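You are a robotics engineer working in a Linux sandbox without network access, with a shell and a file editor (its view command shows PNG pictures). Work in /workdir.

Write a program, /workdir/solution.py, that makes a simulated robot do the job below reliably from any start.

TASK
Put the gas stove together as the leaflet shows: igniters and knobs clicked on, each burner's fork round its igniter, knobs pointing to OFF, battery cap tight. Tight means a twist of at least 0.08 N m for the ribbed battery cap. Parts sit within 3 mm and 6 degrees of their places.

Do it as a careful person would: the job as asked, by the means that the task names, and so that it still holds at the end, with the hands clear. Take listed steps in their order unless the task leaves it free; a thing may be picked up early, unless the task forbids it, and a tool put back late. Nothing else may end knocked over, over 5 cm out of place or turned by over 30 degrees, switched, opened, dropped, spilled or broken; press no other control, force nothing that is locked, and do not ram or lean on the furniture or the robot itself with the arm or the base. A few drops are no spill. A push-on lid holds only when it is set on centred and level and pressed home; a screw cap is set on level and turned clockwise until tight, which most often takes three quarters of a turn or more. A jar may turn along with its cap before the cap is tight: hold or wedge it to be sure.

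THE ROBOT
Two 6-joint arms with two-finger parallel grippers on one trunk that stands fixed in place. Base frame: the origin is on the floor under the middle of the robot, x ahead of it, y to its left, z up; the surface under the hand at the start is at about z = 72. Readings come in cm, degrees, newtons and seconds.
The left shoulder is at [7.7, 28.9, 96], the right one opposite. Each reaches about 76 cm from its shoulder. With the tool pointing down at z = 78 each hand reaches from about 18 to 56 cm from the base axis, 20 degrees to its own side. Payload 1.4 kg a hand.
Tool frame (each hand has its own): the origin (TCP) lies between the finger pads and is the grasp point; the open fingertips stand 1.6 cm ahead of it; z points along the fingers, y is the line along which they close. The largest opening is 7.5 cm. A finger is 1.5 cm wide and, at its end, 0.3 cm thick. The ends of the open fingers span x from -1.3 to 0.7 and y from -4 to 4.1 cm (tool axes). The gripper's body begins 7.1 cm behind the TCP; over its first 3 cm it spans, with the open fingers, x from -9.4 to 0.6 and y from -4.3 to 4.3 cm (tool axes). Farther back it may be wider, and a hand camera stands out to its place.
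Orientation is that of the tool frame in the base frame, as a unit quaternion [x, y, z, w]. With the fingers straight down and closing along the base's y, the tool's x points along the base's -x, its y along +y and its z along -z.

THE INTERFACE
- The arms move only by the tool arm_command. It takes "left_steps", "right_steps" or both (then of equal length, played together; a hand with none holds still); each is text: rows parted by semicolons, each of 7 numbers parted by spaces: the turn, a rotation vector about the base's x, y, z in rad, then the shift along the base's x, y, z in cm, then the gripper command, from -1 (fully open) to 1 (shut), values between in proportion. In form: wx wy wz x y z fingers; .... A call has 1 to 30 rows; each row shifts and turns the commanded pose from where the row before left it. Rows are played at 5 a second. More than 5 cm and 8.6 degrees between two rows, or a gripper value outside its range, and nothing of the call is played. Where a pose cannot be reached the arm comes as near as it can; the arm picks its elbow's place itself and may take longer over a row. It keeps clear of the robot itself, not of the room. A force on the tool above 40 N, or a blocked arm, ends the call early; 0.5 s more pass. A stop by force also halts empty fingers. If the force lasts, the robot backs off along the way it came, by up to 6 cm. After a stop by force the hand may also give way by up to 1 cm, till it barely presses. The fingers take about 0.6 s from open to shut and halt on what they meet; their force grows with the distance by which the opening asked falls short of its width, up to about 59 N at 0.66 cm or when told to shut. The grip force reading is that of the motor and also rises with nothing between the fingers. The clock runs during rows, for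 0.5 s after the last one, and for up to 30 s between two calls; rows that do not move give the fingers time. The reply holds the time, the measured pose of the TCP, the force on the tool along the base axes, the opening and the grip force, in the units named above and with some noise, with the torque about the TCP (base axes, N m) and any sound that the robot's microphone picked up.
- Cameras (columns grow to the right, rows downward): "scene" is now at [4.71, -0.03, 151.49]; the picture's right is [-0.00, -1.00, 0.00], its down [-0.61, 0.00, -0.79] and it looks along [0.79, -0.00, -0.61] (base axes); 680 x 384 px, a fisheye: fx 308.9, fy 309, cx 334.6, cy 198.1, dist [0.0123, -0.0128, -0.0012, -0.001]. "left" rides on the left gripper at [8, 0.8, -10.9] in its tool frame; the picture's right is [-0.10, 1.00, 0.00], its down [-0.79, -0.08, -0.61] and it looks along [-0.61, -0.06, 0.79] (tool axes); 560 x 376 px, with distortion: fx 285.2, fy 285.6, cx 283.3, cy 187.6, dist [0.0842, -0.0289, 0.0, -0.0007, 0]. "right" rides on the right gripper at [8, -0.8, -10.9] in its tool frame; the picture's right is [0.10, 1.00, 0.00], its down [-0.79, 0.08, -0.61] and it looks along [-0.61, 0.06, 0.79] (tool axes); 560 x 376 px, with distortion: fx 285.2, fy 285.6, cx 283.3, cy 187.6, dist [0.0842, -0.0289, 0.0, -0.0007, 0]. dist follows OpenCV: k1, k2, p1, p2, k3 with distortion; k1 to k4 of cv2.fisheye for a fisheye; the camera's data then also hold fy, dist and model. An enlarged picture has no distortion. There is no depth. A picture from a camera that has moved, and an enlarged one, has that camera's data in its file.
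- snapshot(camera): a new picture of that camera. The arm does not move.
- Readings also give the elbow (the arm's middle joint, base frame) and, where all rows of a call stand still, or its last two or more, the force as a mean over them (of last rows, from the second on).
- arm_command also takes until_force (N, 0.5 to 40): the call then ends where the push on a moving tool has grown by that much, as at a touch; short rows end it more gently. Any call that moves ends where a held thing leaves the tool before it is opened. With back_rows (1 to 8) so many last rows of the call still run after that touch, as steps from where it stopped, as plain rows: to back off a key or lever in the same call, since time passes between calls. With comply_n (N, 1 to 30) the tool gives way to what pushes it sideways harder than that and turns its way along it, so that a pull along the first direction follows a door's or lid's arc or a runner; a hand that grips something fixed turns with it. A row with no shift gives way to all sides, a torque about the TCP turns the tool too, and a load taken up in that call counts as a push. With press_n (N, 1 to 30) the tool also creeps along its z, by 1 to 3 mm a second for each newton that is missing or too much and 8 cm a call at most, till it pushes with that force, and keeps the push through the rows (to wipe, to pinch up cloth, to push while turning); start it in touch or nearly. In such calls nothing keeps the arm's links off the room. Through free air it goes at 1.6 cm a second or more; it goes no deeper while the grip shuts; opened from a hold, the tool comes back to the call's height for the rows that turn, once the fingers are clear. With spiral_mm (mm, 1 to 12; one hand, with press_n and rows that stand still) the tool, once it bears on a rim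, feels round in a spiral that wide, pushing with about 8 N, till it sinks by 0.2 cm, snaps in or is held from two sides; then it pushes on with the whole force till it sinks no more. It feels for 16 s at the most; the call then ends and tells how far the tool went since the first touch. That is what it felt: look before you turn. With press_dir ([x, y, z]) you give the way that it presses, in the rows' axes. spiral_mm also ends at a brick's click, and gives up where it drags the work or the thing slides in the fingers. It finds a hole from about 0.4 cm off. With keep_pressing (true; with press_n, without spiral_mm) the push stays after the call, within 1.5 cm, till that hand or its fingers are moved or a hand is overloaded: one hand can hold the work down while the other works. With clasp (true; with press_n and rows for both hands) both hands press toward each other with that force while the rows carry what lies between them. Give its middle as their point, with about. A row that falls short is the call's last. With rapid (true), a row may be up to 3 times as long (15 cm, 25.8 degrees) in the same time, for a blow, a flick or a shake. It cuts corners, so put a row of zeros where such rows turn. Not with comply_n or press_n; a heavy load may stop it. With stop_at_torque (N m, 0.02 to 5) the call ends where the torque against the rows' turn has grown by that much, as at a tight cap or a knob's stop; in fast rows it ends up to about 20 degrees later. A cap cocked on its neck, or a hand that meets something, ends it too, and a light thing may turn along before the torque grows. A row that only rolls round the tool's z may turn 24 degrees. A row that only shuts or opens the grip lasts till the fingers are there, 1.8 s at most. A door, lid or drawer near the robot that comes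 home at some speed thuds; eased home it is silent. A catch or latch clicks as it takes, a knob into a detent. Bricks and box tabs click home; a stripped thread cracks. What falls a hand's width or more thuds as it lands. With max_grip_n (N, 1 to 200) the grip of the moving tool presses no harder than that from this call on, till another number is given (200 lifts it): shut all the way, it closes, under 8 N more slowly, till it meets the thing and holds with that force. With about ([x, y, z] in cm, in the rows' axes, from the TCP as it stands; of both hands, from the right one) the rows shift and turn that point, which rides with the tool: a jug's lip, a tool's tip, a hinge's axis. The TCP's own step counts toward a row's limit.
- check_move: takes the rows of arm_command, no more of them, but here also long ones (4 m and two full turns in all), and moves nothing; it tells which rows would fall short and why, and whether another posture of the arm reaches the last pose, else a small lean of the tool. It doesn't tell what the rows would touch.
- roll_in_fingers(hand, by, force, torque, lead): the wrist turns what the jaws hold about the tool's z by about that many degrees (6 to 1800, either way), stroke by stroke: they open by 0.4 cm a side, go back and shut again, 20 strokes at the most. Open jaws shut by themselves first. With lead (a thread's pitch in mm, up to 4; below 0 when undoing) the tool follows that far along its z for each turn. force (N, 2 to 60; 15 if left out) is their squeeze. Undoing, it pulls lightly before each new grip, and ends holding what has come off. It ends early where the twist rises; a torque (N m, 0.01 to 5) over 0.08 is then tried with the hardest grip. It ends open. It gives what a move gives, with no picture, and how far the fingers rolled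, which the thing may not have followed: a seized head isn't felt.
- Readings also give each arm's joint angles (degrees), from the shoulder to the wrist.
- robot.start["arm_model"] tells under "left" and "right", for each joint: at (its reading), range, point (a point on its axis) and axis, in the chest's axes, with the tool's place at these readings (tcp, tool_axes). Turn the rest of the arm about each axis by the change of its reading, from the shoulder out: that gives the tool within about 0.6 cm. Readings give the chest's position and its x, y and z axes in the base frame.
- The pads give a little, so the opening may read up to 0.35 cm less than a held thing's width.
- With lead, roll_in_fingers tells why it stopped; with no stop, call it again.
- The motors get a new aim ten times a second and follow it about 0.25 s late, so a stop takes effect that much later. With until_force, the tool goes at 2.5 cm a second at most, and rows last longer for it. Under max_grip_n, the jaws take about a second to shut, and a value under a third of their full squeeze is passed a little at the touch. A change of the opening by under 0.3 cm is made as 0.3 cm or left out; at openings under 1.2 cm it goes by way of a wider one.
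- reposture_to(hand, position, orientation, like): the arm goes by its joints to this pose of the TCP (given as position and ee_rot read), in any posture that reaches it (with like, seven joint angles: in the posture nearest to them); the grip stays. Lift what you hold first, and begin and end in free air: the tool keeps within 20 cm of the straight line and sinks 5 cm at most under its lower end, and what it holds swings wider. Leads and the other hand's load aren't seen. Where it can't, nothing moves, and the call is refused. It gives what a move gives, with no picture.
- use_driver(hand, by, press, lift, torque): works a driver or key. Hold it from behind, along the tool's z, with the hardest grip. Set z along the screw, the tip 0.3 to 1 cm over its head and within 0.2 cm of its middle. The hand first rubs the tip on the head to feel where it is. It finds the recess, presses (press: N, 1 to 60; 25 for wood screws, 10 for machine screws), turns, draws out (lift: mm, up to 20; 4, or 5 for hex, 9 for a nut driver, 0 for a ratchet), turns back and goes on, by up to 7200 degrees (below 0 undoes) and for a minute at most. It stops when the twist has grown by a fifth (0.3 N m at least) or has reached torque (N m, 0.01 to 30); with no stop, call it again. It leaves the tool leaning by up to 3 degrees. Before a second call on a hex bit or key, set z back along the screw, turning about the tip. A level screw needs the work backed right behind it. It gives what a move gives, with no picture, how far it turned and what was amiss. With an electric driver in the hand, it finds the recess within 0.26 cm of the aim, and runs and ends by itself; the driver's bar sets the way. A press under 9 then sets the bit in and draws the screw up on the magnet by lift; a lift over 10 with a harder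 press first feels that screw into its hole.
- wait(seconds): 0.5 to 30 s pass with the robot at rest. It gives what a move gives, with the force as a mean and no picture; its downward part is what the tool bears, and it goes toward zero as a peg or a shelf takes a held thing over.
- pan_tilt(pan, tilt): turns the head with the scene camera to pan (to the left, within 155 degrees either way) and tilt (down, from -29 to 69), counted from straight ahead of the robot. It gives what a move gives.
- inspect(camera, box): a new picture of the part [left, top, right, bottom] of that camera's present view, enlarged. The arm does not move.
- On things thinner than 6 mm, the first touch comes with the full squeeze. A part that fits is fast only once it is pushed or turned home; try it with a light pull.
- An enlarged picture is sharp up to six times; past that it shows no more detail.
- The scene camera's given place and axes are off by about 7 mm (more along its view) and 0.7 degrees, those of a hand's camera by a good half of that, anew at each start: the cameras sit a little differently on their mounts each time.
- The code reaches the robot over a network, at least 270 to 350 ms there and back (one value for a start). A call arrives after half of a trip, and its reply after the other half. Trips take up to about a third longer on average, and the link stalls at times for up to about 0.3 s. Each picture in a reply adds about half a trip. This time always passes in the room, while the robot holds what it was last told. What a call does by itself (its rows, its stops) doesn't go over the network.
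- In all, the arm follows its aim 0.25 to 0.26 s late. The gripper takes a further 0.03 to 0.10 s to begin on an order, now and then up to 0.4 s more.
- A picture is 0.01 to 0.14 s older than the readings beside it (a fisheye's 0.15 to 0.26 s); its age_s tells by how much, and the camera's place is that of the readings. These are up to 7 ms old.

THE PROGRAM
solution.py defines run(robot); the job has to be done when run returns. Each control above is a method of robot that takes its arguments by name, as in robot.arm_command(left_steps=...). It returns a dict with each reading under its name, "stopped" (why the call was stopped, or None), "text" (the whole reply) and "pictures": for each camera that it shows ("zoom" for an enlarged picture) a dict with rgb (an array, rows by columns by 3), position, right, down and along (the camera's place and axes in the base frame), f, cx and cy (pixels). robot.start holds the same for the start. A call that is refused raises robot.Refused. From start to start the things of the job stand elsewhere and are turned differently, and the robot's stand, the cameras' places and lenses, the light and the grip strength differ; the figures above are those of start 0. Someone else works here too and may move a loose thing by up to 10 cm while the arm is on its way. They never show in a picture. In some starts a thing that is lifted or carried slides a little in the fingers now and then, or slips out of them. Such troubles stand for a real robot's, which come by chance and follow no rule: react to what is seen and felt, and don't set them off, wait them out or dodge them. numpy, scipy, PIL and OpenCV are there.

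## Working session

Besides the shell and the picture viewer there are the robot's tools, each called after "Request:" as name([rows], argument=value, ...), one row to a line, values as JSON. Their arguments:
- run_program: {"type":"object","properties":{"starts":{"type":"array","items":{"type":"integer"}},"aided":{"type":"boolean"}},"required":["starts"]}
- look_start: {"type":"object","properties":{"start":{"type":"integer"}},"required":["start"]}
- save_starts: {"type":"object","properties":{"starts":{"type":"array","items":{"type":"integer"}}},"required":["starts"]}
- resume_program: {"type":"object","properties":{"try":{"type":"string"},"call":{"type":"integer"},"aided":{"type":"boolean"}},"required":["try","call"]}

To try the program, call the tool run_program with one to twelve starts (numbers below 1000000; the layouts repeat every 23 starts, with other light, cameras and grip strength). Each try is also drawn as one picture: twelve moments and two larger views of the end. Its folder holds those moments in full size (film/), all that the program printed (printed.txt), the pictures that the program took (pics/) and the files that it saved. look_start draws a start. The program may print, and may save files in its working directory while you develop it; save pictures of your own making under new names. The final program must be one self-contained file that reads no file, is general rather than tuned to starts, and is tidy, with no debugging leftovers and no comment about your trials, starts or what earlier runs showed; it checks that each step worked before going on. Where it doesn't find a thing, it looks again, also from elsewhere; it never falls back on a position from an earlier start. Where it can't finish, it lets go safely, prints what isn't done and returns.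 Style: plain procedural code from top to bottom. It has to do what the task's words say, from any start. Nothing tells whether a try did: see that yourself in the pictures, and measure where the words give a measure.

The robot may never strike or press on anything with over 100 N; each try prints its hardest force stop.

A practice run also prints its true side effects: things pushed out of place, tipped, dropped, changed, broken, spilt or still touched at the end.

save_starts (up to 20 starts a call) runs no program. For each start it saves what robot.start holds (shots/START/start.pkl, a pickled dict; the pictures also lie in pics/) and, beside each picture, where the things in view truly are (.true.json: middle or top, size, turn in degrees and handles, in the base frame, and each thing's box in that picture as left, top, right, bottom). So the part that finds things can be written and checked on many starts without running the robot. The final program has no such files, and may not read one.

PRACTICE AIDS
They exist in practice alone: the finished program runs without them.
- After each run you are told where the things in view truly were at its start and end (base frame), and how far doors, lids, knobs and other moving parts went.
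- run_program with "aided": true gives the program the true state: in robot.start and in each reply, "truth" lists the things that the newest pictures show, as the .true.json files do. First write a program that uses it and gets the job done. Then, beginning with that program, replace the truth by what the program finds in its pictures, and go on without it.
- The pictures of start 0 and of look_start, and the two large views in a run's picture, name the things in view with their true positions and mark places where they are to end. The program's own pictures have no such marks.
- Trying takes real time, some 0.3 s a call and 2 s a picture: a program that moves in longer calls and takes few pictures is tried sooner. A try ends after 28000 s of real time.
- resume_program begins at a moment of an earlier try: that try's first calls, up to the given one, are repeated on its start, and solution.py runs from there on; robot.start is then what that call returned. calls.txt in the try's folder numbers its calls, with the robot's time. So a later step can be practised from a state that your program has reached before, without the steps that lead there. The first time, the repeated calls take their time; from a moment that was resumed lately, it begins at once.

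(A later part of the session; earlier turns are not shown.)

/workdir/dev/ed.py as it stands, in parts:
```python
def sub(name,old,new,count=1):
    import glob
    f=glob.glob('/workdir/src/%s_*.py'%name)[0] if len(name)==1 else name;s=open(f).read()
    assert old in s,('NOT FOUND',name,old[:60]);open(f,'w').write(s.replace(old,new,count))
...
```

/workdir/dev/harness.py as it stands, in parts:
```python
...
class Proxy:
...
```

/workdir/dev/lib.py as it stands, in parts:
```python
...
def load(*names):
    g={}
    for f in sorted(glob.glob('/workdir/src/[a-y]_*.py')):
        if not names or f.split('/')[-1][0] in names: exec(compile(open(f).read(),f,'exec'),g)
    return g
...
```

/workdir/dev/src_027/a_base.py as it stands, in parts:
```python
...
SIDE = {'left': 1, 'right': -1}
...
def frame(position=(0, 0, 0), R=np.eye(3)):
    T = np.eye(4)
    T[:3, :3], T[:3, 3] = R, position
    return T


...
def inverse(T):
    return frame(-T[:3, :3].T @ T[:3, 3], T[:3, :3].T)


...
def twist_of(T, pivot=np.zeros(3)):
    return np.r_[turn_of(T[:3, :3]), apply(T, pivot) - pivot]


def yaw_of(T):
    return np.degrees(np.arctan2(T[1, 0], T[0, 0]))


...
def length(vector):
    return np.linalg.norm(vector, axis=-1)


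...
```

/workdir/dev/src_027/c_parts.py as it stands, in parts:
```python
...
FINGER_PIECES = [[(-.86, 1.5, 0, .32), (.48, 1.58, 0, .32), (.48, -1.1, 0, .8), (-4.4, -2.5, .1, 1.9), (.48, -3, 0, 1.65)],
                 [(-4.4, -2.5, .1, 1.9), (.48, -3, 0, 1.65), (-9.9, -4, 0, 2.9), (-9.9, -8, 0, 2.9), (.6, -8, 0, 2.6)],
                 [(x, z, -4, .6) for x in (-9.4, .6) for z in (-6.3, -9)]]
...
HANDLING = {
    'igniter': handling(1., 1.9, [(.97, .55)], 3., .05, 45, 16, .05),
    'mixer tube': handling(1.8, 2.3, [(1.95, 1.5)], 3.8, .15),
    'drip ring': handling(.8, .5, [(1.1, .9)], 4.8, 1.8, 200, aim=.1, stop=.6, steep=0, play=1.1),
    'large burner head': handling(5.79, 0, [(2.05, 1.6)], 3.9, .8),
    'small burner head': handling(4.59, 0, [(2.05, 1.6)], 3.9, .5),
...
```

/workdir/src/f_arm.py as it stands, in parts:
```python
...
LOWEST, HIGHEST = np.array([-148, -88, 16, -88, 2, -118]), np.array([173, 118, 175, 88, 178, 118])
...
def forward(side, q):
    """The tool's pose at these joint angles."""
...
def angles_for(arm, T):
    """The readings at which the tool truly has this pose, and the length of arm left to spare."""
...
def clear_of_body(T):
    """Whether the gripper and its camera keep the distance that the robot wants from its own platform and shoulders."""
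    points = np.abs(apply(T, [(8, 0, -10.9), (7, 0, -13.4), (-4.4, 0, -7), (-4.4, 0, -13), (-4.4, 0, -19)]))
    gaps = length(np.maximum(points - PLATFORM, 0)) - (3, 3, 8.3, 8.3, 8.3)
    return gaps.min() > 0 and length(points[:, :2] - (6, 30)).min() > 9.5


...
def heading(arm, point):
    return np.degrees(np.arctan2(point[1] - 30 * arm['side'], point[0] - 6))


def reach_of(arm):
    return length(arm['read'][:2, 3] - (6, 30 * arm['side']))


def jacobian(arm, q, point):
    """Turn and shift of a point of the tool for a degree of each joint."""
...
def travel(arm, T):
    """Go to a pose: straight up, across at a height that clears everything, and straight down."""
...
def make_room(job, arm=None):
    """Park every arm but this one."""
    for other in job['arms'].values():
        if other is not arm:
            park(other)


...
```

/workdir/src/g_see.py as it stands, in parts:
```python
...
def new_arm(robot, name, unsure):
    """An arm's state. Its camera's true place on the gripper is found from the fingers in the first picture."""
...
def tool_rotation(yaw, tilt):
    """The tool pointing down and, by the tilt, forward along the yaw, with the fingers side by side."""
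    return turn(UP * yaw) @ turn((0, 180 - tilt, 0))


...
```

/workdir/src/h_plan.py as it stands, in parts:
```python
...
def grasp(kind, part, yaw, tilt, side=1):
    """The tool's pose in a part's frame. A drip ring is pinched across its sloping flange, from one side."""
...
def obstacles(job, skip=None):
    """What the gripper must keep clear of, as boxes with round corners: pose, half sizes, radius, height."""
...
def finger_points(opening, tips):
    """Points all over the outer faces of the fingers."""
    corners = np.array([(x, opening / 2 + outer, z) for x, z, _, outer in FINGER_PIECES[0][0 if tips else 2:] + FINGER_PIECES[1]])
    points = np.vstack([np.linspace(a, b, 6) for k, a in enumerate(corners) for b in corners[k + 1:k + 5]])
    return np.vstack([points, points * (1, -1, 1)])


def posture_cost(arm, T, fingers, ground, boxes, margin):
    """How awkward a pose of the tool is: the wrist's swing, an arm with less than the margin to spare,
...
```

```bash
cd /workdir; cat dev/harness.py dev/build.py dev/dry.py dev/log.sh
```

```text
import pickle, base64, time, sys
DEV = dict(n=0, log=[], level=LEVEL, t0=time.time(), shots=0)
def note(*items, level=1):
    text = ' '.join(np.array2string(np.round(a, 2), separator=',', max_line_width=999, suppress_small=True).replace(' ', '') if isinstance(a, np.ndarray)
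                    else '%.2f' % a if isinstance(a, (float, np.floating)) else str(a) for a in items)
    with open('notes.txt', 'a') as f: f.write('%d|%d %s\n' % (level, DEV['n'], text))
    if level <= DEV['level']: print(DEV['n'], text)
def keep(tag, picture, items):
    DEV['shots'] += 1
    with open('k%04d_%d.pkl' % (DEV['n'], DEV['shots']), 'wb') as f:
        pickle.dump(dict({k: v for k, v in picture.items() if k not in ('rgb', 'edges', 'colours', 'hidden')}, tag=tag, items=items, n=picture.get('n', DEV['n']),
                         hidden=cv2.imencode('.png', picture['hidden'])[1], image=cv2.imencode('.png', picture['raw'])[1]), f)
class Proxy:
    def __init__(self, robot): self.robot, self.start = robot, robot.start
    Refused = property(lambda self: self.robot.Refused)
    def __getattr__(self, name):
        def call(**k):
            r = getattr(self.robot, name)(**k); DEV['n'] += 1; DEV['last'] = r
            with open('calls.pkl', 'ab') as f: pickle.dump((DEV['n'], name, k, {a: b for a, b in r.items() if a != 'pictures'}), f)
            if r.get('truth'): DEV['truth'] = r['truth']
            for line in r['text'].split('\n'):
                if any(w in line.lower() for w in ('sound', 'click', 'thud', 'crack', 'hear')): note('HEARD', line[:150])
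            return r
        return call
def checkpoint(job, label):
    state = dict(job, robot=None, arms={n: dict(a, robot=None) for n, a in job['arms'].items()}, n=DEV['n'])
    with open('state%04d.pkl' % DEV['n'], 'wb') as f: pickle.dump(state, f)
    note('== ', label, 't', round(time.time() - DEV['t0']), level=0)
def restore(robot):
    job = pickle.loads(base64.b64decode(RESUME)); job['robot'] = robot; DEV['n'] = job.pop('n')
    for a in job['arms'].values(): a['robot'] = robot
    job.setdefault('stale', False)
    for a in job['arms'].values(): a.setdefault('views', 6)
    return job
def true_of(T, kind):
    things = DEV.get('truth') or []
    things = things['things'] if isinstance(things, dict) else things
    c = apply(T, UP * SHAPES[kind]['height'] / 2)
    things = [t for t in things if abs(t['size'][2] - SHAPES[kind]['height']) < .3 and abs(min(t['size'][:2]) - 2 * SHAPES[kind]['radius']) < .4]
    if not things: return ''
    t = min(things, key=lambda t: length(np.array(t['centre']) - c))
    return 'TRUE-EST z %.2f tilt %s' % (t['centre'][2] - c[2], t.get('tilt'))
def report(arm, goal, tag, shot=False):
    T = tool_pose(arm) @ arm['held']['in_hand']; x = twist_of(T @ inverse(goal), goal[:3, 3]); R = turn(UP * -heading(arm, goal[:3, 3])); true = ''
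    if shot and globals().get('SHOTS') and tag != 'aimed':
        picture = picture_of(arm, arm['held']['kind'], T, 30); keep(tag, picture, [('stove', goal @ inverse(DEV['seat'])), (arm['held']['kind'], tool_pose(arm) @ arm['held']['in_hand'])])
        true = true_of(raised(T, TABLE + DEV['seat'][2, 3] - goal[2, 3]), arm['held']['kind'])
    note('  ', tag, 'off', R @ x[3:], 'turn', R @ x[:3], 'F', arm['force'].round(), 'w', arm['width'], true, level=1)

def wanted_step(job, kind, side):
    robot, number, only = job['robot'], steps().index((kind, side)), globals().get('ONLY')
    if isinstance(only, dict): only = only.get(KEYS.get(round(robot.start['left_position'][1] + robot.start['right_position'][0], 2)))
    if number < job.get('step', 0) or number > UNTIL or number in globals().get('SKIP', ()) or (only is not None and number not in only): return False
    job['step'] = number; checkpoint(job, f'{number} {kind} {side}')
    return True
if RESUME:
    new_arm = lambda *a: None
    begin = lambda job: None
"""build.py [--final] [--from RUN CALL] [--level N] [--tail file] [NAME=value ...]"""
import sys,glob,base64,os,re
a=sys.argv[1:];os.chdir('/workdir')
parts=[open(f).read().rstrip('\n')+'\n\n\n' for f in sorted(glob.glob('src/[a-z]_*.py'))]
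text=''.join(parts).rstrip('\n')+'\n'
if '--final' in a:
    text=''.join(l for l in text.splitlines(True) if not l.rstrip().endswith('# dev'))
else:
    res=None
    if '--from' in a:
        i=a.index('--from');d=glob.glob('runs/%03d_*'%int(a[i+1])+(a[i+3] if len(a)>i+3 and a[i+3].startswith('start') else ''))[0];res=base64.b64encode(open(d+'/state%04d.pkl'%int(a[i+2]),'rb').read())
    lv=int(a[a.index('--level')+1]) if '--level' in a else 1
    import pickle
    if not os.path.exists('dev/keys.txt'):
        K={}
        for s in range(20):
            d=pickle.load(open(f'shots/{s}/start.pkl','rb'));K[round(d['left_position'][1]+d['right_position'][0],2)]=s
        open('dev/keys.txt','w').write(repr(K))
    text+='\nKEYS='+open('dev/keys.txt').read()
    text+='\n\nLEVEL=%d\nRESUME=%r\nUNTIL=99\n'%(lv,res)+''.join(x+'\n' for x in a if re.match(r'^[A-Z_]+=',x))+open('dev/harness.py').read()
    if '--tail' in a: text+='\n'+open('dev/'+a[a.index('--tail')+1]).read()
import dis,builtins,types
def codes(c):
    yield c
    for k in c.co_consts:
        if isinstance(k,types.CodeType): yield from codes(k)
C=compile(text,'solution.py','exec');defined={i.argval for i in dis.get_instructions(C) if i.opname in('STORE_NAME','STORE_GLOBAL')}|set(dir(builtins))
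used={i.argval for c in codes(C) for i in dis.get_instructions(c) if i.opname in('LOAD_GLOBAL','LOAD_NAME')}-{'__name__'}
assert not used-defined,used-defined
if '--final' in a: print('unused',defined-used-set(dir(builtins)))
open('solution.py','w').write(text);print('built',len(text.splitlines()),'lines')
from lib import *
g=load();exec(open('/workdir/src/z_run.py').read(),g);globals().update({k:v for k,v in g.items() if not k.startswith('__')})
g['note']=lambda *a,level=0:0
L=pickle.load(open('layouts.pkl','rb'))
st=pickle.load(open('/workdir/runs/024_start0/'+sorted(f.split('/')[-1] for f in glob.glob('/workdir/runs/024_start0/state*'))[0],'rb'))
for s in map(int,sys.argv[1].split(',')):
    S,th=L[s];job=dict(stove=S,things=list(th),seated=[],arms={n:dict(a,errors=a["errors"]*0,views=6) for n,a in st['arms'].items()});out=[];t=time.time();job['outline']=outline_of(job)
    for n,(kind,side) in enumerate(steps()):
        seat=seat_of(kind,side);goal=S@seat;txt=f'{n}:'
        for at in range(5):
            try: p=next_move(job,kind,goal,at)
            except Setback: txt+='X';break
            arm,G,end,x=p['arm'],p['grasp'],S@p['end'],p['thing'];a,b=backward(arm['side'],x['pose']@G),backward(arm['side'],end@G)
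            txt+=('' if x['kind']==kind else x['kind'][:3]+' ')+f"{arm['name'][0]}{180-lean_of(G):.0f}/{p['cost']:.0f}"+(f"(sp{a[1]:.1f})" if a[1]<1.2 else '')
            job['things']=[y for y in job['things'] if y is not x]
            if not p['fetch']: break
            txt+='@%.0f,%.0f,%.0f>'%tuple((inverse(S)@end)[:3,3]);job['things'].append(dict(kind=x['kind'],pose=end))
        job['seated'].append((kind,seat));out.append(txt)
    print(s,round(time.time()-t),'stove %.0f,%.0f'%tuple(S[:2,3]),' '.join(out),flush=True)
#!/bin/bash
# log.sh RUN from to [levels]
awk -F'|' -v a=$2 -v b=$3 -v L=${4:-1} '{split($2,x," "); if (x[1]>=a && x[1]<=b && $1<=L) print substr($2,1,165)}' /workdir/runs/0$1/notes.txt | grep -v "sighting" | sed 's/ (the readings are.*//; s/; the commanded pose.*//; s/\(stove 0[.0-9]* \[[^]]*\]\).*/\1/'
```

```bash
cd /workdir/dev; cat ed.py; python - <<'E'
from ed import *
sub('h_plan','''    corners = np.array([(x, opening / 2 + outer, z) for x, z, _, outer in FINGER_PIECES[0][0 if tips else 2:] + FINGER_PIECES[1]])
    points = np.vstack([np.linspace(a, b, 6) for k, a in enumerate(corners) for b in corners[k + 1:k + 5]])
''','''    corners = np.array([(-.86, .32, 1.5), (.48, .32, 1.58), (.48, .8, -1.1), (-4.4, 1.9, -2.5), (.48, 1.65, -3),
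                        (-9.4, 2.5, -6.8), (.6, 2.5, -8)])[0 if tips else 2:] + (0, opening / 2, 0)
    points = np.vstack([np.linspace(a, b, 6) for k, a in enumerate(corners) for b in corners[k + 1:k + 5]])
''')
sub('f_arm','''def reach_of(arm):
    return length(arm['read'][:2, 3] - (6, 30 * arm['side']))


''','')
open('harness.py','a').write('''def reach_of(arm):
    return length(arm['read'][:2, 3] - (6, 30 * arm['side']))
''')
E
python dry.py 10,2,0
```

```text
def sub(name,old,new,count=1):
    import glob
    f=glob.glob('/workdir/src/%s_*.py'%name)[0] if len(name)==1 else name;s=open(f).read()
    assert old in s,('NOT FOUND',name,old[:60]);open(f,'w').write(s.replace(old,new,count))
def between(name,a,b,new):
    import glob
    f=glob.glob('/workdir/src/%s_*.py'%name)[0] if len(name)==1 else name;s=open(f).read()
    i=s.index(a);j=s.index(b,i+1) if b else len(s);open(f,'w').write(s[:i]+new+s[j:])
10 8 stove 42,39 0:l0/3 1:l24/255 2:l0/0 3:l24/267 4:l52/38 5:r52/40 6:l20/31 7:l0/20 8:l0/0 9:l0/0 10:l0/0 11:l8/10 12:l0/0 13:l30/480 14:l0/12 15:l35/69@-16,-10,6>l0/6 16:l20/29 17:l35/57 18:l48/67 19:l10/23
2 11 stove 57,21 0:l10/10 1:l20/20 2:l20/20 3:l30/30 4:l52/32 5:l52/38 6:l20/30 7:l45/72 8:l20/20 9:l30/30 10:l20/20 11:l30/30 12:l0/1 13:l0/4 14:l0/0 15:l45/88@-29,-11,0>l0/2 16:r30/65@27,-10,0>l30/57 17:pan r0/12@45,-10,0>r58/95(sp0.8)@-5,-9,6>l0/4 18:l45/73 19:l48/64
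0 13 stove 61,6 0:l25/25 1:r40/40 2:l30/32 3:r45/45 4:l52/37 5:r52/37 6:l30/34 7:r45/71 8:l35/35 9:r45/45 10:l35/46 11:l51/70 12:l5/11 13:r20/20 14:l20/20 15:l40/66@-16,-10,6>l10/16 16:r35/55@16,-9,6>r20/31 17:r58/79(sp1.2)@-5,-10,6>l20/34 18:l30/46 19:r45/75Traceback (most recent call last):
  File "<stdin>", line 2, in <module>
  File "/workdir/dev/ed.py", line 3, in sub
    f=glob.glob('/workdir/src/%s_*.py'%name)[0] if len(name)==1 else name;s=open(f).read()
                                                                            ~~~~^^^
FileNotFoundError: [Errno 2] No such file or directory: 'h_plan'
```

```bash
cd /workdir/dev; python - <<'E'
from ed import *
sub('h','''    corners = np.array([(x, opening / 2 + outer, z) for x, z, _, outer in FINGER_PIECES[0][0 if tips else 2:] + FINGER_PIECES[1]])
    points = np.vstack([np.linspace(a, b, 6) for k, a in enumerate(corners) for b in corners[k + 1:k + 5]])
''','''    corners = np.array([(-.86, .32, 1.5), (.48, .32, 1.58), (.48, .8, -1.1), (-4.4, 1.9, -2.5), (.48, 1.65, -3),
                        (-9.4, 2.5, -6.8), (.6, 2.5, -8)])[0 if tips else 2:] + (0, opening / 2, 0)
    points = np.vstack([np.linspace(a, b, 6) for k, a in enumerate(corners) for b in corners[k + 1:k + 5]])
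''')
sub('f','''def reach_of(arm):
    return length(arm['read'][:2, 3] - (6, 30 * arm['side']))


''','')
open('harness.py','a').write('''def reach_of(arm):
    return length(arm['read'][:2, 3] - (6, 30 * arm['side']))
''')
E
cat lib.py; python dry.py 10,2,0
```

```text
import glob,pickle,json,sys,time
def load(*names):
    g={}
    for f in sorted(glob.glob('/workdir/src/[a-y]_*.py')):
        if not names or f.split('/')[-1][0] in names: exec(compile(open(f).read(),f,'exec'),g)
    return g
import cv2,numpy as np
from mont import mont
_L={}
def rlog(run):
    if run not in _L:
        d=glob.glob(f'/workdir/runs/{run:03d}_*' if isinstance(run,int) else f'/workdir/runs/{run}')[0];_L[run]=(d,pickle.load(open(d+'/log.pkl','rb')))
    return _L[run]
def rawpic(run,n):
    d,L=rlog(run);c=dict(L[n-1][3]['cam']);c['rgb']=cv2.imread(f'{d}/c{n:03d}.png')[...,::-1].copy();c['state']=L[n-1][3]['state'];c['which']=L[n-1][2]['camera'];return c
def overlay(g,pic,items,k=2,box=None,gam=.75):
    im=(255*(np.clip(pic['rgb'][...,::-1],0,255)/255.)**gam).astype('uint8').copy();allp=[]
    for it in items:
        P=g['visible_edges'](pic,it[0],it[1],it[2] if len(it)>2 else ())[0];u=g['project'](pic,P);allp.append(u[g['in_view'](pic,u)])
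    u=np.vstack(allp) if allp else np.zeros((0,2));x0=y0=0
    if box and len(u):
        c=(u.min(0)+u.max(0))/2;s=int((u.max(0)-u.min(0)).max()*.6+8);x0,y0=int(c[0])-s,int(c[1])-s
        im=cv2.copyMakeBorder(im,900,900,900,900,0)[y0+900:y0+900+2*s,x0+900:x0+900+2*s];k=box/(2*s)
    im=cv2.resize(im,None,fx=k,fy=k,interpolation=cv2.INTER_CUBIC)
    for a in u: cv2.circle(im,tuple(((a-(x0,y0)+.5)*k-.5).round().astype(int).tolist()),1,(255,0,255),-1)
    return im
def dimfit(g,maker,par,free,views,prior={},reaches=(5,4,3,2.5,2.5),sig=.15):
    """views: [pic,T,doubt,others]; joint fit of dims and poses"""
    ap,tw,pr,inv=g['apply'],g['twist'],g['project'],g['inverse'];par0=dict(par);T0=[v[1] for v in views];nf=len(free);x=np.zeros(nf+6*len(views));x[:nf]=[par[k] for k in free]
    ob=g['blocked'];orr=g['raster']
    def alled(sh,eye):
        g['blocked']=lambda s,p,e,sense=1:np.zeros(len(p),bool);r=g['edges'](sh,eye);g['blocked']=ob;return r
    for reach in reaches:
        pp={**par,**dict(zip(free,x))};sh=maker(**pp);g['raster']=lambda p:None;shs=[maker(**{**pp,f:pp[f]+1e-6}) for f in free];g['raster']=orr;Js=[];rs=[]
        for k,(pic,_,doubt,oth) in enumerate(views):
            piv=ap(T0[k],[0,0,sh['height']/2]);xs=x[nf+6*k:nf+6*k+6];T=tw(xs,piv)@T0[k];eye=ap(inv(T),pic['pose'][:3,3]);P,D=alled(sh,eye)
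            V=ap(inv(T),g['visible_edges'](pic,sh,T,oth)[0]);vis=(np.abs(P[:,None]-V[None]).sum(2).min(1)<1e-6)
            uv,nv=g['normals'](pic,ap(T,P),D@T[:3,:3].T);z=np.clip(pic['focus'][0]/600,1,1.6);off,ok=g['find_edges'](pic,uv,nv,reach*z);ok&=vis
            J=np.zeros((ok.sum(),len(x)))
            for j,s in enumerate(shs):
                P2=alled(s,eye)[0]
                if len(P2)==len(P): J[:,j]=((pr(pic,ap(T,P2))-uv)*nv).sum(1)[ok]/1e-6
            for j in range(6): J[:,nf+6*k+j]=((pr(pic,ap(tw(xs+1e-4*np.eye(6)[j],piv)@T0[k],P))-uv)*nv).sum(1)[ok]/1e-4
            Js.append(J/z);rs.append(-off[ok]/z)
        J=np.vstack(Js);r0=np.concatenate(rs);dx=np.zeros(len(x));W=np.zeros((len(x),len(x)));m=np.zeros(len(x))
        for j,f in enumerate(free): m[j],s=prior.get(f,(par0[f],sig));W[j,j]=1/s**2
        for k,v in enumerate(views): W[nf+6*k:nf+6*k+6,nf+6*k:nf+6*k+6]=np.linalg.inv(v[2])
        for it in range(5):
            r=r0+J@dx;w=1/(1+(r/(reach*.25))**2);A=J.T@(J*w[:,None])+W;dx-=np.linalg.solve(A,J.T@(w*r)+W@(x+dx-m))
        x+=dx
    par.update({f:float(v) for f,v in zip(free,x)});sd=np.sqrt(np.diag(np.linalg.inv(A)));sh=maker(**par)
    for k,v in enumerate(views): v[1]=tw(x[nf+6*k:nf+6*k+6],ap(T0[k],[0,0,sh['height']/2]))@T0[k]
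    print('  rms',[round(float(np.median(np.abs(a))*1.48),2) if len(a) else None for a in rs][:14],' '.join('%s=%.3f(%.0f)'%(f,par[f],sd[j]*1000) for j,f in enumerate(free)))
    return x[nf:].reshape(-1,6)
10 8 stove 42,39 0:l0/3 1:l24/254 2:l0/0 3:l24/264 4:l52/38 5:r52/40 6:l20/31 7:l0/13 8:l0/0 9:l0/0 10:l0/0 11:l8/10 12:l0/0 13:l30/255 14:l0/12 15:l35/67@-16,-10,6>l0/6 16:l20/29 17:l35/57 18:l48/67 19:l10/23
2 11 stove 57,21 0:l10/10 1:l20/20 2:l20/20 3:l30/30 4:l52/32 5:l52/25 6:l20/28 7:l45/72 8:l20/20 9:l30/30 10:l20/20 11:l30/30 12:l0/0 13:l0/4 14:l0/0 15:l45/88@-29,-11,0>l0/2 16:r30/65@27,-10,0>l30/57 17:pan r0/12@45,-10,0>r58/95(sp0.8)@-5,-9,6>l0/4 18:l45/73 19:l48/64
0 13 stove 61,6 0:l25/25 1:r40/40 2:l30/32 3:r45/45 4:l52/37 5:r52/37 6:l30/34 7:r45/71 8:l35/35 9:r45/45 10:l35/46 11:l51/70 12:l5/11 13:r20/20 14:l20/20 15:l40/66@-16,-10,6>l10/16 16:r35/55@16,-9,6>r20/31 17:r58/79(sp1.2)@-5,-10,6>l20/34 18:l30/46 19:r45/75
```

Request:
look_start(start=10)

```text
clock: 0.0
left_position: [18.39, 62.73, 96.28]
left_ee_rot: [-0.008, 1.0, 0.007, -0.002]
left_wrist_force: [-0.2, -0.1, 0.0]
left_wrist_torque: [0.01, -0.01, 0.04]
left_width: 7.5
left_grasp_force: 0.2
left_joint angles: [-62.7, 20.9, 0.0, 83.8, 74.8, 90.6, -61.7]
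left_elbow: [11.2, 40.12, 120.7]
right_position: [27.09, 1.08, 96.3]
right_ee_rot: [-0.01, 1.0, 0.002, 0.002]
right_wrist_force: [0.3, 0.3, 0.0]
right_wrist_torque: [0.01, 0.01, 0.06]
right_width: 7.5
right_grasp_force: 0.0
right_joint angles: [50.7, 29.3, 0.0, 71.4, 79.0, 90.0, 49.5]
right_elbow: [15.49, -18.4, 119.01]
chest position: [-0.0, -0.0, 96.0]
chest axes: [[1.0, 0.0, 0.0], [0.0, 1.0, 0.0], [0.0, 0.0, 1.0]]
head pan, tilt: [41.3, 68.8]
pictures: runs/030_start10/pics/000_scene.png, runs/030_start10/pics/000_right.png, runs/030_start10/pics/000_left.png
```

View /workdir/runs/030_start10/pics/000_scene.png

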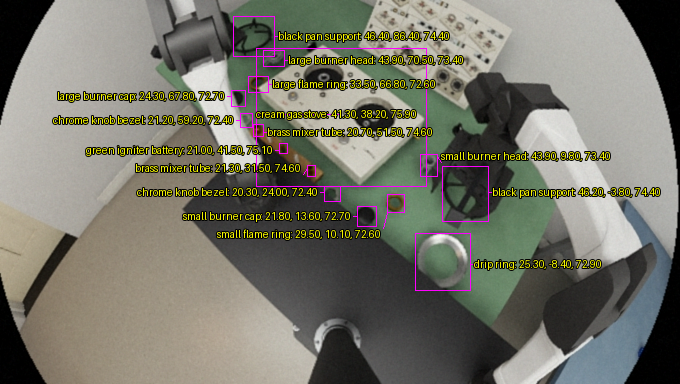

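```bash
cd /workdir/dev; cat > t29.py <<'E'
from lib import *
g=load();exec(open('/workdir/src/z_run.py').read(),g);globals().update({k:v for k,v in g.items() if not k.startswith('__')})
g['note']=lambda *a,level=0:0
L=pickle.load(open('layouts.pkl','rb'))
st=pickle.load(open('/workdir/runs/024_start0/'+sorted(f.split('/')[-1] for f in glob.glob('/workdir/runs/024_start0/state*'))[0],'rb'))
S,th=L[10];job=dict(stove=S,things=list(th),seated=[],arms={n:dict(a,errors=a["errors"]*0,views=6) for n,a in st['arms'].items()})
for t in th: print(t['kind'],t['pose'][:3,3].round(1))
print(S[:3,3],yaw_of(S))
for kind in ('igniter','mixer tube','bezel'):
  t=min([t for t in th if t['kind']==kind],key=lambda t:t['pose'][1,3]);part=HANDLING[kind];boxes=obstacles(job,t);arm=job['arms']['left']
  opened=finger_points(min(part['width']+part['play'],7.5),True)
  print(kind,t['pose'][:3,3])
  for tilt in (20,10,0,-8,-16,-20,-24,-30,-35,-40,-45):
    row=''
    for yaw in range(-120,121,15):
        T=t['pose']@grasp(kind,part,heading(arm,t['pose'][:3,3])-yaw_of(t['pose'])+yaw,tilt);q,sp=angles_for(arm,T)
        c=posture_cost(arm,T,opened,t['pose'][2,3],boxes,2)
        row+=' %5s'%('lim' if not((q > LOWEST + 4).all() and (q < HIGHEST - 4).all()) else 'e%d'%q[2] if q[2]>=154 else 'body' if not clear_of_body(forward(1,q)) else '%.0f'%c)
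    print('%4d'%tilt,row)
E
python t29.py
```

```text
pan support [47.  86.2 72. ]
pan support [46.8 -3.9 72. ]
small flame ring [30.3 10.  72. ]
small burner head [45.3  9.8 72. ]
bezel [21.8 59.1 72. ]
small burner cap [22.5 13.5 72. ]
large burner head [45.3 70.4 72. ]
battery cap [62.6  2.9 72. ]
knob [57.3 64.9 72. ]
rack [21.  41.5 72. ]
mixer tube [20.8 51.5 72.6]
igniter [20.9 46.5 73. ]
battery [21.  41.5 72.6]
igniter [21.1 36.5 73. ]
mixer tube [21.2 31.5 72.6]
drip ring [24.4 82.8 72. ]
large flame ring [33.5 66.8 72. ]
large burner cap [24.3 67.8 72. ]
drip ring [25.3 -8.4 72. ]
bezel [20.3 24.  72. ]
knob [56.  7. 72.]
[41.8404134  39.26903343 72.        ] -94.29463406756317
igniter [21.08726203 36.50076152 73.        ]
  20    lim  e155  e158  e161  e163  e166  e167  e169  e169  e169  e167  e166  e163  e161  e158  e155   lim
  10    lim  e159  e159  e159  e159  e159  e159  e159  e159  e159  e159  e159  e159  e159  e159  e159   lim
   0   e163  e161  e158  e156  e154  body  body  body  body  body  body  body  e154  e156  e158  e161  e163
  -8   e165  e160  e156  body  body  body  body  body  body  body  body  body  body  body  e156  e160  e165
 -16   e165  e159  body  body  body  body  body  body  body  body  body  body  body  body  body  e159  e165
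 -20   e164  e157  body  body  body  body  body  body  body  body  body  body  body  body  body  e157  e164
 -24   e164  e156  body   240  body  body  body  body  body  body   230  body  body  body  body  e156  e164
 -30   e162  body  body   238   236   233   230   228   225   228   230  body  body  body  body  body  e162
 -35   e159  body  body   239   236   234   231   228   225   228   231  body  body  body  body  body  e159
 -40   e157  body  body   240   237   234   231   228   225   228   231   234  body  body  body  body  e157
 -45   e154  body  body   241   238   234   231   228   225   228   231   234  body  body  body  body  e154
mixer tube [21.17452406 31.50152305 72.6       ]
  20    lim  e158  e160  e163  e166  e168  e170   lim   lim   lim  e170  e168  e166  e163  e160  e158   lim
  10    lim  e161  e162  e162  e162  e162  e162  e162  e162  e162  e162  e162  e162  e162  e162  e161   lim
   0   e165  e163  e161  e158  e156  e155  body  body  body  body  body  e155  e156  e158  e161  e163  e165
  -8   e167  e163  e158  e154  body  body  body  body  body  body  body  body  body  e154  e158  e163  e167
 -16   e167  e161  e155  body  body  body  body  body  body  body  body  body  body  body  e155  e161  e167
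 -20   e166  e159  body  body  body  body  body  body  body  body  body  body  body  body  body  e159  e166
 -24   e165  e158  body  body   235  body  body  body  body  body  body   232  body  body  body  e158  e165
 -30   e163  e155  body  body   235   233   230   228   225   228   230   233  body  body  body  e155  e163
 -35   e160  body  body  body   236   233   231   228   225   228   231   233  body  body  body  body  e160
 -40   e158  body  body  body   237   234   231   228   225   228   231   234   237  body  body  body  e158
 -45   e154  body  body  body   237   234   231   228   225   228   231   234   237  body  body  body  e154
bezel [20.3 24.  72. ]
  20    lim  e159  e162  e164  e167  e169   lim   lim   lim   lim   lim  e169  e167  e164  e162  e159   lim
  10    lim  e163  e163  e163  e163  e163  e163  e163  e163  e163  e163  e163  e163  e163  e163  e163   lim
   0   e167  e164  e161  e159  e157  e155  e154  body  body  body  e154  e155  e157  e159  e161  e164  e167
  -8   e168  e163  e159  e155  body  body  body  body  body  body  body  body  body  e155  e159  e163  e168
 -16   e167  e161  e155  body  body  body  body  body  body  body  body  body  body  body  e155  e161  e167
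 -20   e166  e159  body  body  body  body  body  body  body  body  body  body  body  body  body  e159  e166
 -24   e165  e157  body  body  body  body  body  body  body  body  body  body  body  body  body  e157  e165
 -30   e162  e154  body  body  body  body   230   228   225  body  body   233   235   238  body  e154  e162
 -35   e159  body  body  body  body  body   231   228   225   228   231   233   236   239  body  body  e159
 -40   e156  body  body  body  body  body   231   228   225   228   231   234   237   239  body  body  e156
 -45   body  body  body  body  body  body   231   228   225   228   231   234   237   240  body  body  body
```

```bash
cd /workdir/dev; cat e8.py; echo ------; cat e9.py; ls ../runs | tail -12; head -c 5000 ../runs/028*/printed.txt
```

```text
def jq(h): return np.delete(np.array(G['r'][h+'_joint angles']),2)
def qcall(seq,**k):
    a={}
    for h,qs in seq.items():
        rs=[]
        for q in qs:
            p,R=fk(h,q);c,C=G['cmd'][h];rs.append(np.r_[Rot.from_matrix(R@C.T).as_rotvec(),p-c,G['grip'][h]]);G['cmd'][h]=(p,R)
        a[h+'_steps']=fmt(rs)
    return call('arm_command',**a,**k)
def run(robot):
    setup(robot);rg=np.random.default_rng(1);q0={}
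    for h,X,t in (('left',[58,22,86],22),('right',[60,-10,87],33)):
        R=tool(radial(h,X),t);movej(h,X,R);q0[h]=ik(h,np.array(X,float),R)[0];print(h,q0[h].round(1),ik(h,np.array(X,float),R)[1],np.degrees(np.linalg.solve(jac(h,q0[h]),[0,0,-1,0,0,0])).round(2))
    out=[];band=np.array([.5,1.9,1.45,1.1,.8,.6])
    for sg in ([1,1,1,-1,1,1],[-1,1,-1,1,-1,-1]):
        sg=np.array(sg)
        for m,n in ((1,1),(1,3),(2,2),(2,5),(3,3)):
            E={h:[] for h in SIDE}
            for i in range(12):
                B=sg*(2*band+m*np.array([.6,1,1,1,.6,.6]));seq={}
                for h in SIDE:
                    q=q0[h]+rg.uniform(-.4,.4,6);nb=max(n,2)
                    seq[h]=[q-B/2,q-B,q-B,q-B]+([q-B*.5] if n==1 else [])+[q-B*(1-(j+1)/n) for j in range(n)]
                qcall(seq)
                for h in SIDE: E[h].append(seq[h][-1]-ik(h,*pose(h))[0])
            for h in SIDE: print(sg,m,n,h,np.mean(E[h][1:],0).round(2),np.std(E[h][1:],0).round(2),G['r']['stopped'])
    save()
------
def run(robot):
    robot = Proxy(robot); unsure=set(SIDE)
    arms={name: new_arm(robot, name, unsure) for name in SIDE}
    job=dict(arms=arms); make_room(job); arm=arms['right']
    robot.pan_tilt(pan=-25,tilt=45)
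    for k,q in enumerate(([0,0,90,20,90,90],[0,0,90,20,90,0],[0,0,90,20,90,-90])):
        glide(arm,[np.array(q,float)])
        wide=read_picture(robot.snapshot(camera='scene')['pictures']['scene'])
        box=box_around(wide,apply(arm['read'],[(9,0,-12),(-10,0,-12),(0,0,2),(0,0,-18)]),15)
        p=read_picture(robot.inspect(camera='scene',box=box)['pictures']['zoom'])
        p['tool']=arm['read'];keep('side',p,[])
024_start1
024_start3
024_start7
025_start3
026_start3
027_start10
027_start2
027_start4
027_start5
028_start10
029_start0
030_start10
0 fingers left 0.94 [0.05,0.26,-0.21,-0.19,-0.37,-0.]
0 fingers right 0.96 [-0.17,0.23,0.13,-0.03,-0.13,-0.15]
{'stopped': None, 'text': "left hand would fall short: row 2 (row 2: the arm would meet the robot's body; short by 1.6 cm and 1.0 degrees; no clear posture reaches the last pose from here; it does with the tool turned by [-5.0, 14.0, 0.0] degrees about the base axes)", 'left hand would fall short': "row 2 (row 2: the arm would meet the robot's body; short by 1.6 cm and 1.0 degrees; no clear posture reaches the last pose from here; it does with the tool turned by [-5.0, 14.0, 0.0] degrees about the base axes)", 'truth': [{'name': 'cream gas stove', 'centre': [41.3, 38.2, 75.9], 'size': [43.3, 26.0, 7.9], 'yaw': -94.0, 'tilt': 0, 'foot_top_z': [72.0, 79.9]}, {'name': 'brass mixer tube', 'centre': [20.7, 51.5, 74.6], 'size': [1.8, 1.8, 4.0], 'yaw': -88.0, 'tilt': 0, 'foot_top_z': [72.6, 76.6]}, {'name': 'drip ring', 'centre': [24.4, 82.8, 72.9], 'size': [13.6, 13.6, 1.8], 'yaw': -93.0, 'tilt': 0, 'foot_top_z': [72.0, 73.8]}, {'name': 'large burner head', 'centre': [43.9, 70.5, 73.4], 'size': [5.8, 7.2, 2.8], 'yaw': -92.0, 'tilt': 0, 'foot_top_z': [72.0, 74.8]}, {'name': 'large flame ring', 'centre': [33.5, 66.8, 72.6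], 'size': [5.7, 5.7, 1.3], 'yaw': -88.0, 'tilt': 0, 'foot_top_z': [72.0, 73.3]}, {'name': 'large burner cap', 'centre': [24.3, 67.8, 72.7], 'size': [5.9, 5.9, 1.5], 'yaw': -62.0, 'tilt': 0, 'foot_top_z': [72.0, 73.5]}, {'name': 'black pan support', 'centre': [46.4, 86.4, 74.4], 'size': [16.6, 16.6, 4.9], 'yaw': -100.0, 'tilt': 0, 'foot_top_z': [72.0, 76.9]}, {'name': 'chrome knob bezel', 'centre': [21.2, 59.2, 72.4], 'size': [4.6, 4.6, 0.8], 'yaw': -111.0, 'tilt': 0, 'foot_top_z': [72.0, 72.8]}, {'name': 'brass mixer tube', 'centre': [21.3, 31.5, 74.6], 'size': [1.8, 1.8, 4.0], 'yaw': -88.0, 'tilt': 0, 'foot_top_z': [72.6, 76.6]}, {'name': 'drip ring', 'centre': [25.3, -8.4, 72.9], 'size': [13.6, 13.6, 1.8], 'yaw': -99.0, 'tilt': 0, 'foot_top_z': [72.0, 73.8]}, {'name': 'small burner head', 'centre': [43.9, 9.8, 73.4], 'size': [4.6, 6.0, 2.8], 'yaw': -80.0, 'tilt': 0, 'foot_top_z': [72.0, 74.8]}, {'name': 'small flame ring', 'centre': [29.5, 10.1, 72.6], 'size': [4.5, 4.5, 1.3], 'yaw': -104.0, 'tilt': 0, 'foot_top_z': [72.0, 73.3]}, {'name': 'small burner cap', 'centre': [21.8, 13.6, 72.7], 'size': [4.7, 4.7, 1.5], 'yaw': -108.0, 'tilt': 0, 'foot_top_z': [72.0, 73.5]}, {'name': 'black pan support', 'centre': [46.2, -3.8, 74.4], 'size': [16.6, 16.6, 4.9], 'yaw': -96.0, 'tilt': 0, 'foot_top_z': [72.0, 76.9]}, {'name': 'chrome knob bezel', 'centre': [20.3, 24.0, 72.4], 'size': [4.6, 4.6, 0.8], 'yaw': -83.0, 'tilt': 0, 'foot_top_z': [72.0, 72.8]}, {'name': 'green igniter battery', 'centre': [21.0, 41.5, 75.1], 'size': [1.4, 1.4, 5.0], 'yaw': -88.0, 'tilt': 0, 'foot_top_z': [72.6, 77.6]}], 'pictures': {}}
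21 31.5 -100 0 [ 11.  11. 164.   5.  90. -83.] left hand would fall short: row 3, 4 (row 3: the arm would meet the robot's body; short by 3.3 cm and 0.0 degrees; no clear posture reaches the last pose from here; it does with the tool turned by [2.0, 30.0, 0.0] degrees about the base axes)
21 31.5 -60 0 [  7.  14. 158.   7.  90. -48.] left hand would fall short: row 3, 4 (row 3: the arm would meet the robot's body; short by 0.8 cm and 0.0 degrees; no clear posture reaches the last pose from here; it does with the tool turned by [-9.0, 12.0, 0.0] degrees about the base axes)
21 31.5 0 0 [ -6.  17. 154.   9.  90.  -0.] left hand would fall short: row 2, 3, 4 (row 2: the arm would meet the robot's body; short by 0.7 cm and 0.0 degrees; no clear posture reaches the last pose from here; it does with the tool turned by [-2.0, 15.0, 0.0] degrees about the base axes)
21 31.5 60 0 [-18.  14. 158.   7.  90.  48.] left hand would fall short: row 3, 4 (row 3: the arm would meet the robot's body; short by 2.0 cm and 0.0 degrees; no clear posture reaches the last pose from here; it does with the tool turned by [-5.0, 14.0, 0.0] degrees about the base axes)
21 31.5 100 0 [-23.  11. 164.   5.  90.  83.] left hand would fall short: row 3, 4 (row 3: the arm would meet the robot's body; short by 3.9 cm and 0.0 degrees; no clear posture reaches the last pose from here)
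21 36.5 -100 0 [ -8.  12. 162.   6.  90. -84.] left hand would fall short: row 3, 4 (row 3: the arm would meet the robot's body; short by 2.5 cm and 0.0 degrees; no clear posture reaches the last pose from here; it does with the tool turned by [-7.0, 29.0, 0.0] degrees about the base axes)
21 36.5 -60 0 [-12.  16. 155.   9.  90. -48.] left hand would fall short: row 4 (row 4: the arm would meet the robot's body; short by 1.3 cm and 0.0 degrees; no clear posture reaches the last pose from here; it does with the tool turned by [-12.0, 9.0, 0.0] degrees about the base axes)
21 36.5 0 0 [-23.  19. 151.  10.  90.  -0.] left hand would fall short: row 3, 4 (row 3: the arm would meet the robot's body; short by 5.5 cm and 0.0 degrees; no clear posture reac
```

```bash
cd /workdir/dev; tail -n +4 ../runs/028*/printed.txt | sed "s/left hand would fall short//; s/the arm would meet the robot's body/BODY/; s/no clear posture reaches the last pose from here//; s/it does with the tool turned by/OK turned/; s/degrees about the base axes//; s/degrees//g" | cut -c1-170; ls ../runs/028*/; grep -c . ../runs/027_start10/notes.txt; ./log.sh 27_start10 0 400 | tail -60
```

```text
21 31.5 -100 0 [ 11.  11. 164.   5.  90. -83.] : row 3, 4 (row 3: BODY; short by 3.3 cm and 0.0 ; ; OK turned [2.0, 30.0, 0.0] )
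21 31.5 -60 0 [  7.  14. 158.   7.  90. -48.] : row 3, 4 (row 3: BODY; short by 0.8 cm and 0.0 ; ; OK turned [-9.0, 12.0, 0.0] )
21 31.5 0 0 [ -6.  17. 154.   9.  90.  -0.] : row 2, 3, 4 (row 2: BODY; short by 0.7 cm and 0.0 ; ; OK turned [-2.0, 15.0, 0.0] )
21 31.5 60 0 [-18.  14. 158.   7.  90.  48.] : row 3, 4 (row 3: BODY; short by 2.0 cm and 0.0 ; ; OK turned [-5.0, 14.0, 0.0] )
21 31.5 100 0 [-23.  11. 164.   5.  90.  83.] : row 3, 4 (row 3: BODY; short by 3.9 cm and 0.0 ; )
21 36.5 -100 0 [ -8.  12. 162.   6.  90. -84.] : row 3, 4 (row 3: BODY; short by 2.5 cm and 0.0 ; ; OK turned [-7.0, 29.0, 0.0] )
21 36.5 -60 0 [-12.  16. 155.   9.  90. -48.] : row 4 (row 4: BODY; short by 1.3 cm and 0.0 ; ; OK turned [-12.0, 9.0, 0.0] )
21 36.5 0 0 [-23.  19. 151.  10.  90.  -0.] : row 3, 4 (row 3: BODY; short by 5.5 cm and 0.0 ; ; OK turned [-6.0, 14.0, 0.0] )
21 36.5 60 0 [-35.  16. 155.   9.  90.  48.] : row 3, 4 (row 3: BODY; short by 2.5 cm and 0.0 ; ; OK turned [-19.0, 23.0, 0.0] )
21 36.5 100 0 [-39.  12. 162.   6.  90.  84.] : row 3, 4 (row 3: BODY; short by 3.8 cm and 0.0 ; )
21 41.5 -100 0 [-24.  16. 156.   8.  90. -87.] : row 3, 4 (row 3: BODY; short by 1.8 cm and 0.0 ; ; OK turned [-7.0, 13.0, 0.0] )
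21 41.5 -60 0 [-27.  19. 149.  11.  90. -50.] every row is in reach
21 41.5 0 0 [-37.  22. 145.  13.  90.  -0.] : row 4 (row 4: BODY; short by 1.5 cm and 0.0 ; ; OK turned [-9.0, 12.0, 0.0] )
21 41.5 60 0 [-48.  19. 149.  11.  90.  50.] : row 3, 4 (row 3: BODY; short by 3.2 cm and 0.0 ; ; OK turned [-24.0, 18.0, 0.0] )
21 41.5 100 0 [-51.  16. 156.   8.  90.  87.] : row 3, 4 (row 3: BODY; short by 3.5 cm and 0.0 ; )
21 46.5 -100 0 [-36.  20. 148.  12.  90. -89.] : row 4 (row 4: BODY; short by 8.1 cm and 0.0 ; ; OK turned [-9.0, 12.0, 0.0] )
21 46.5 -60 0 [-39.  24. 141.  15.  90. -51.] every row is in reach
21 46.5 0 0 [-48.  26. 136.  17.  90.  -0.] : row 4 (row 4: BODY; short by 1.5 cm and 0.0 ; ; OK turned [-11.0, 10.0, 0.0] )
21 46.5 60 0 [-57.  24. 141.  15.  90.  51.] every row is in reach
21 46.5 100 0 [-59.  20. 148.  12.  90.  89.] : row 3, 4 (row 3: BODY; short by 1.0 cm and 0.0 ; ; OK turned [-15.0, -3.0, 0.0] )
24 31.5 -100 0 [  9.  15. 158.   7.  90. -86.] : row 1, 2, 3, 4 (row 1: joint 6 at its end (1 is at the shoulder); short by 17.2 cm and 92.0 ; another posture of the arm 
24 31.5 -60 0 [  6.  18. 151.  10.  90. -49.] every row is in reach
24 31.5 0 0 [ -5.  21. 147.  12.  90.  -0.] : row 4 (row 4: BODY; short by 1.2 cm and 0.0 ; ; OK turned [-11.0, 10.0, 0.0] )
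24 31.5 60 0 [-15.  18. 151.  10.  90.  49.] every row is in reach
24 31.5 100 0 [-19.  15. 158.   7.  90.  86.] : row 4 (row 4: BODY; short by 7.3 cm and 0.0 ; ; OK turned [-8.0, -13.0, 0.0] )
27 31.5 -100 0 [  8.  19. 151.  10.  90. -88.] : row 1, 2, 3, 4 (row 1: joint 6 at its end (1 is at the shoulder); short by 18.8 cm and 94.0 ; another posture of the arm 
27 31.5 -60 0 [  5.  22. 144.  14.  90. -51.] every row is in reach
27 31.5 0 0 [ -4.  25. 140.  16.  90.  -0.] every row is in reach
27 31.5 60 0 [-13.  22. 144.  14.  90.  51.] every row is in reach
27 31.5 100 0 [-16.  19. 151.  10.  90.  88.] every row is in reach
30 31.5 -100 0 [  7.  22. 144.  14.  90. -89.] : row 1, 2, 3, 4 (row 1: joint 6 at its end (1 is at the shoulder); short by 20.4 cm and 96.0 ; another posture of the arm 
30 31.5 -60 0 [  5.  26. 137.  17.  90. -52.] every row is in reach
30 31.5 0 0 [ -4.  29. 132.  19.  90.  -0.] every row is in reach
30 31.5 60 0 [-12.  26. 137.  17.  90.  52.] every row is in reach
30 31.5 100 0 [-14.  22. 144.  14.  90.  89.] every row is in reach
21 26 45 [75. 58. 84. -8. 90.  0.] 9.5 right hand would fall short: row 1, 4, 5 (row 1: joint 4 at its end (1 is at the shoulder); short by 3.8 cm and 7.0 ; ; OK turned [
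21 26 55 [ 75.  57.  95. -27.  90.   0.] 12.5 right hand would fall short: row 1, 4, 5 (row 1: joint 4 at its end (1 is at the shoulder); short by 3.8 cm and 7.0 ; ; OK t
21 31.5 45 [76. 70. 60.  5. 90.  0.] 4.2 right hand would fall short: row 1, 4, 5 (row 1: joint 4 at its end (1 is at the shoulder); short by 3.8 cm and 7.0 ; )
21 31.5 55 [ 76.  66.  75. -16.  90.   0.] 7.2 right hand would fall short: row 1, 4, 5 (row 1: joint 4 at its end (1 is at the shoulder); short by 3.8 cm and 7.0 ; ; OK 
21 36.5 45 [77. 92. 14. 29. 90.  0.] -0.7 right hand would fall short: row 1, 3, 4, 5 (row 1: joint 4 at its end (1 is at the shoulder); short by 3.8 cm and 7.0 ; )
21 36.5 55 [77. 78. 49. -2. 90.  0.] 2.4 right hand would fall short: row 1, 4, 5 (row 1: joint 4 at its end (1 is at the shoulder); short by 3.8 cm and 7.0 ; )
calls.pkl
calls.txt
film
film.png
notes.txt
pics
printed.txt
solution.py
2683
182 lost ['rack', 'drip ring', 'bezel']
184 lost ['rack', 'drip ring', 'bezel']
187 lost ['rack', 'drip ring', 'bezel']
190 lost ['rack', 'drip ring', 'bezel']
193 lost ['rack', 'drip ring', 'bezel']
196 lost ['rack', 'drip ring', 'bezel']
199 lost ['rack', 'drip ring', 'bezel']
201 lost ['rack', 'drip ring', 'bezel']
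203 lost ['rack', 'drip ring', 'bezel']
203 SETBACK no igniter is to be seen
209 scene 0.99 [0.45,-0.7,-0.04,0.01,0.01,1.62]
209 lost ['rack', 'drip ring', 'bezel']
212 lost ['rack', 'drip ring', 'bezel']
215 lost ['rack', 'drip ring', 'bezel']
218 lost ['rack', 'drip ring', 'bezel']
221 lost ['rack', 'drip ring', 'bezel']
223 lost ['rack', 'drip ring', 'bezel']
226 lost ['rack', 'drip ring', 'bezel']
229 lost ['rack', 'drip ring', 'bezel']
232 lost ['rack', 'drip ring', 'bezel']
235 lost ['rack', 'drip ring', 'bezel']
239 lost ['rack', 'drip ring', 'bezel']
243 lost ['rack', 'drip ring', 'bezel']
247 lost ['rack', 'drip ring', 'bezel']
247 SETBACK no igniter is to be seen
256 scene 0.99 [0.45,-0.7,-0.03,0.01,0.01,1.62]
256 lost ['rack', 'drip ring', 'bezel']
260 lost ['rack', 'drip ring', 'bezel']
265 lost ['rack', 'drip ring', 'bezel']
269 lost ['rack', 'drip ring', 'bezel']
274 lost ['rack', 'drip ring', 'bezel']
278 lost ['rack', 'drip ring', 'bezel']
283 lost ['rack', 'drip ring', 'bezel']
288 lost ['rack', 'drip ring', 'bezel']
293 lost ['rack', 'drip ring', 'bezel']
297 lost ['rack', 'drip ring', 'bezel']
302 lost ['rack', 'drip ring', 'bezel']
306 lost ['rack', 'drip ring', 'bezel']
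311 lost ['rack', 'drip ring', 'bezel']
311 SETBACK no igniter is to be seen
311 ==  1 igniter 1 t 797
320 scene 0.99 [0.45,-0.69,-0.03,0.01,0.01,1.63]
320 lost ['rack', 'drip ring', 'bezel']
325 lost ['rack', 'drip ring', 'bezel']
330 lost ['rack', 'drip ring', 'bezel']
335 lost ['rack', 'drip ring', 'bezel']
340 lost ['rack', 'drip ring', 'bezel']
344 lost ['rack', 'drip ring', 'bezel']
349 lost ['rack', 'drip ring', 'bezel']
354 lost ['rack', 'drip ring', 'bezel']
359 lost ['rack', 'drip ring', 'bezel']
364 lost ['rack', 'drip ring', 'bezel']
368 lost ['rack', 'drip ring', 'bezel']
373 lost ['rack', 'drip ring', 'bezel']
378 lost ['rack', 'drip ring', 'bezel']
378 SETBACK no igniter is to be seen
387 scene 0.99 [0.44,-0.69,-0.03,0.01,0.01,1.63]
387 lost ['rack', 'drip ring', 'bezel']
392 lost ['rack', 'drip ring', 'bezel']
397 lost ['rack', 'drip ring', 'bezel']
```

```bash
cd /workdir; cat > dev/e10.py <<'E'
def run(robot):
    robot = Proxy(robot); unsure=set(SIDE)
    arms={name: new_arm(robot, name, unsure) for name in SIDE}
    job=dict(arms=arms); make_room(job); arm=arms['left']
    travel(arm, frame((33,30,92), tool_rotation(0,0)))
    A=arm['aim']; out=[]
    for y,z,op in ((24,73.6,6.8),(31.5,76.5,4),(36.5,76.5,3.2),(8,73.6,6.8),(30,84,3.2)):
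        for tilt in (10,0,-8,-15,-22,-30):
            for yaw in (-90,-70,-50,-30,-15,0,15,30,50,70):
                T=frame((30,y,z),tool_rotation(yaw,tilt)); g=1-op/3.75
                x=twist_of(T@inverse(A),A[:3,3])
                rows=[(*np.radians(x[:3]),*x[3:],g)]+[(0,0,0,-.5,0,0,g)]*29
                r=robot.check_move(left_steps=';'.join(' '.join('%.5f'%v for v in row) for row in rows))
                out.append((y,z,op,tilt,yaw,r['text']))
    pickle.dump(out,open('out.pkl','wb'))
E
python dev/build.py --level 0 --tail e10.py
```

```text
built 1786 lines
```

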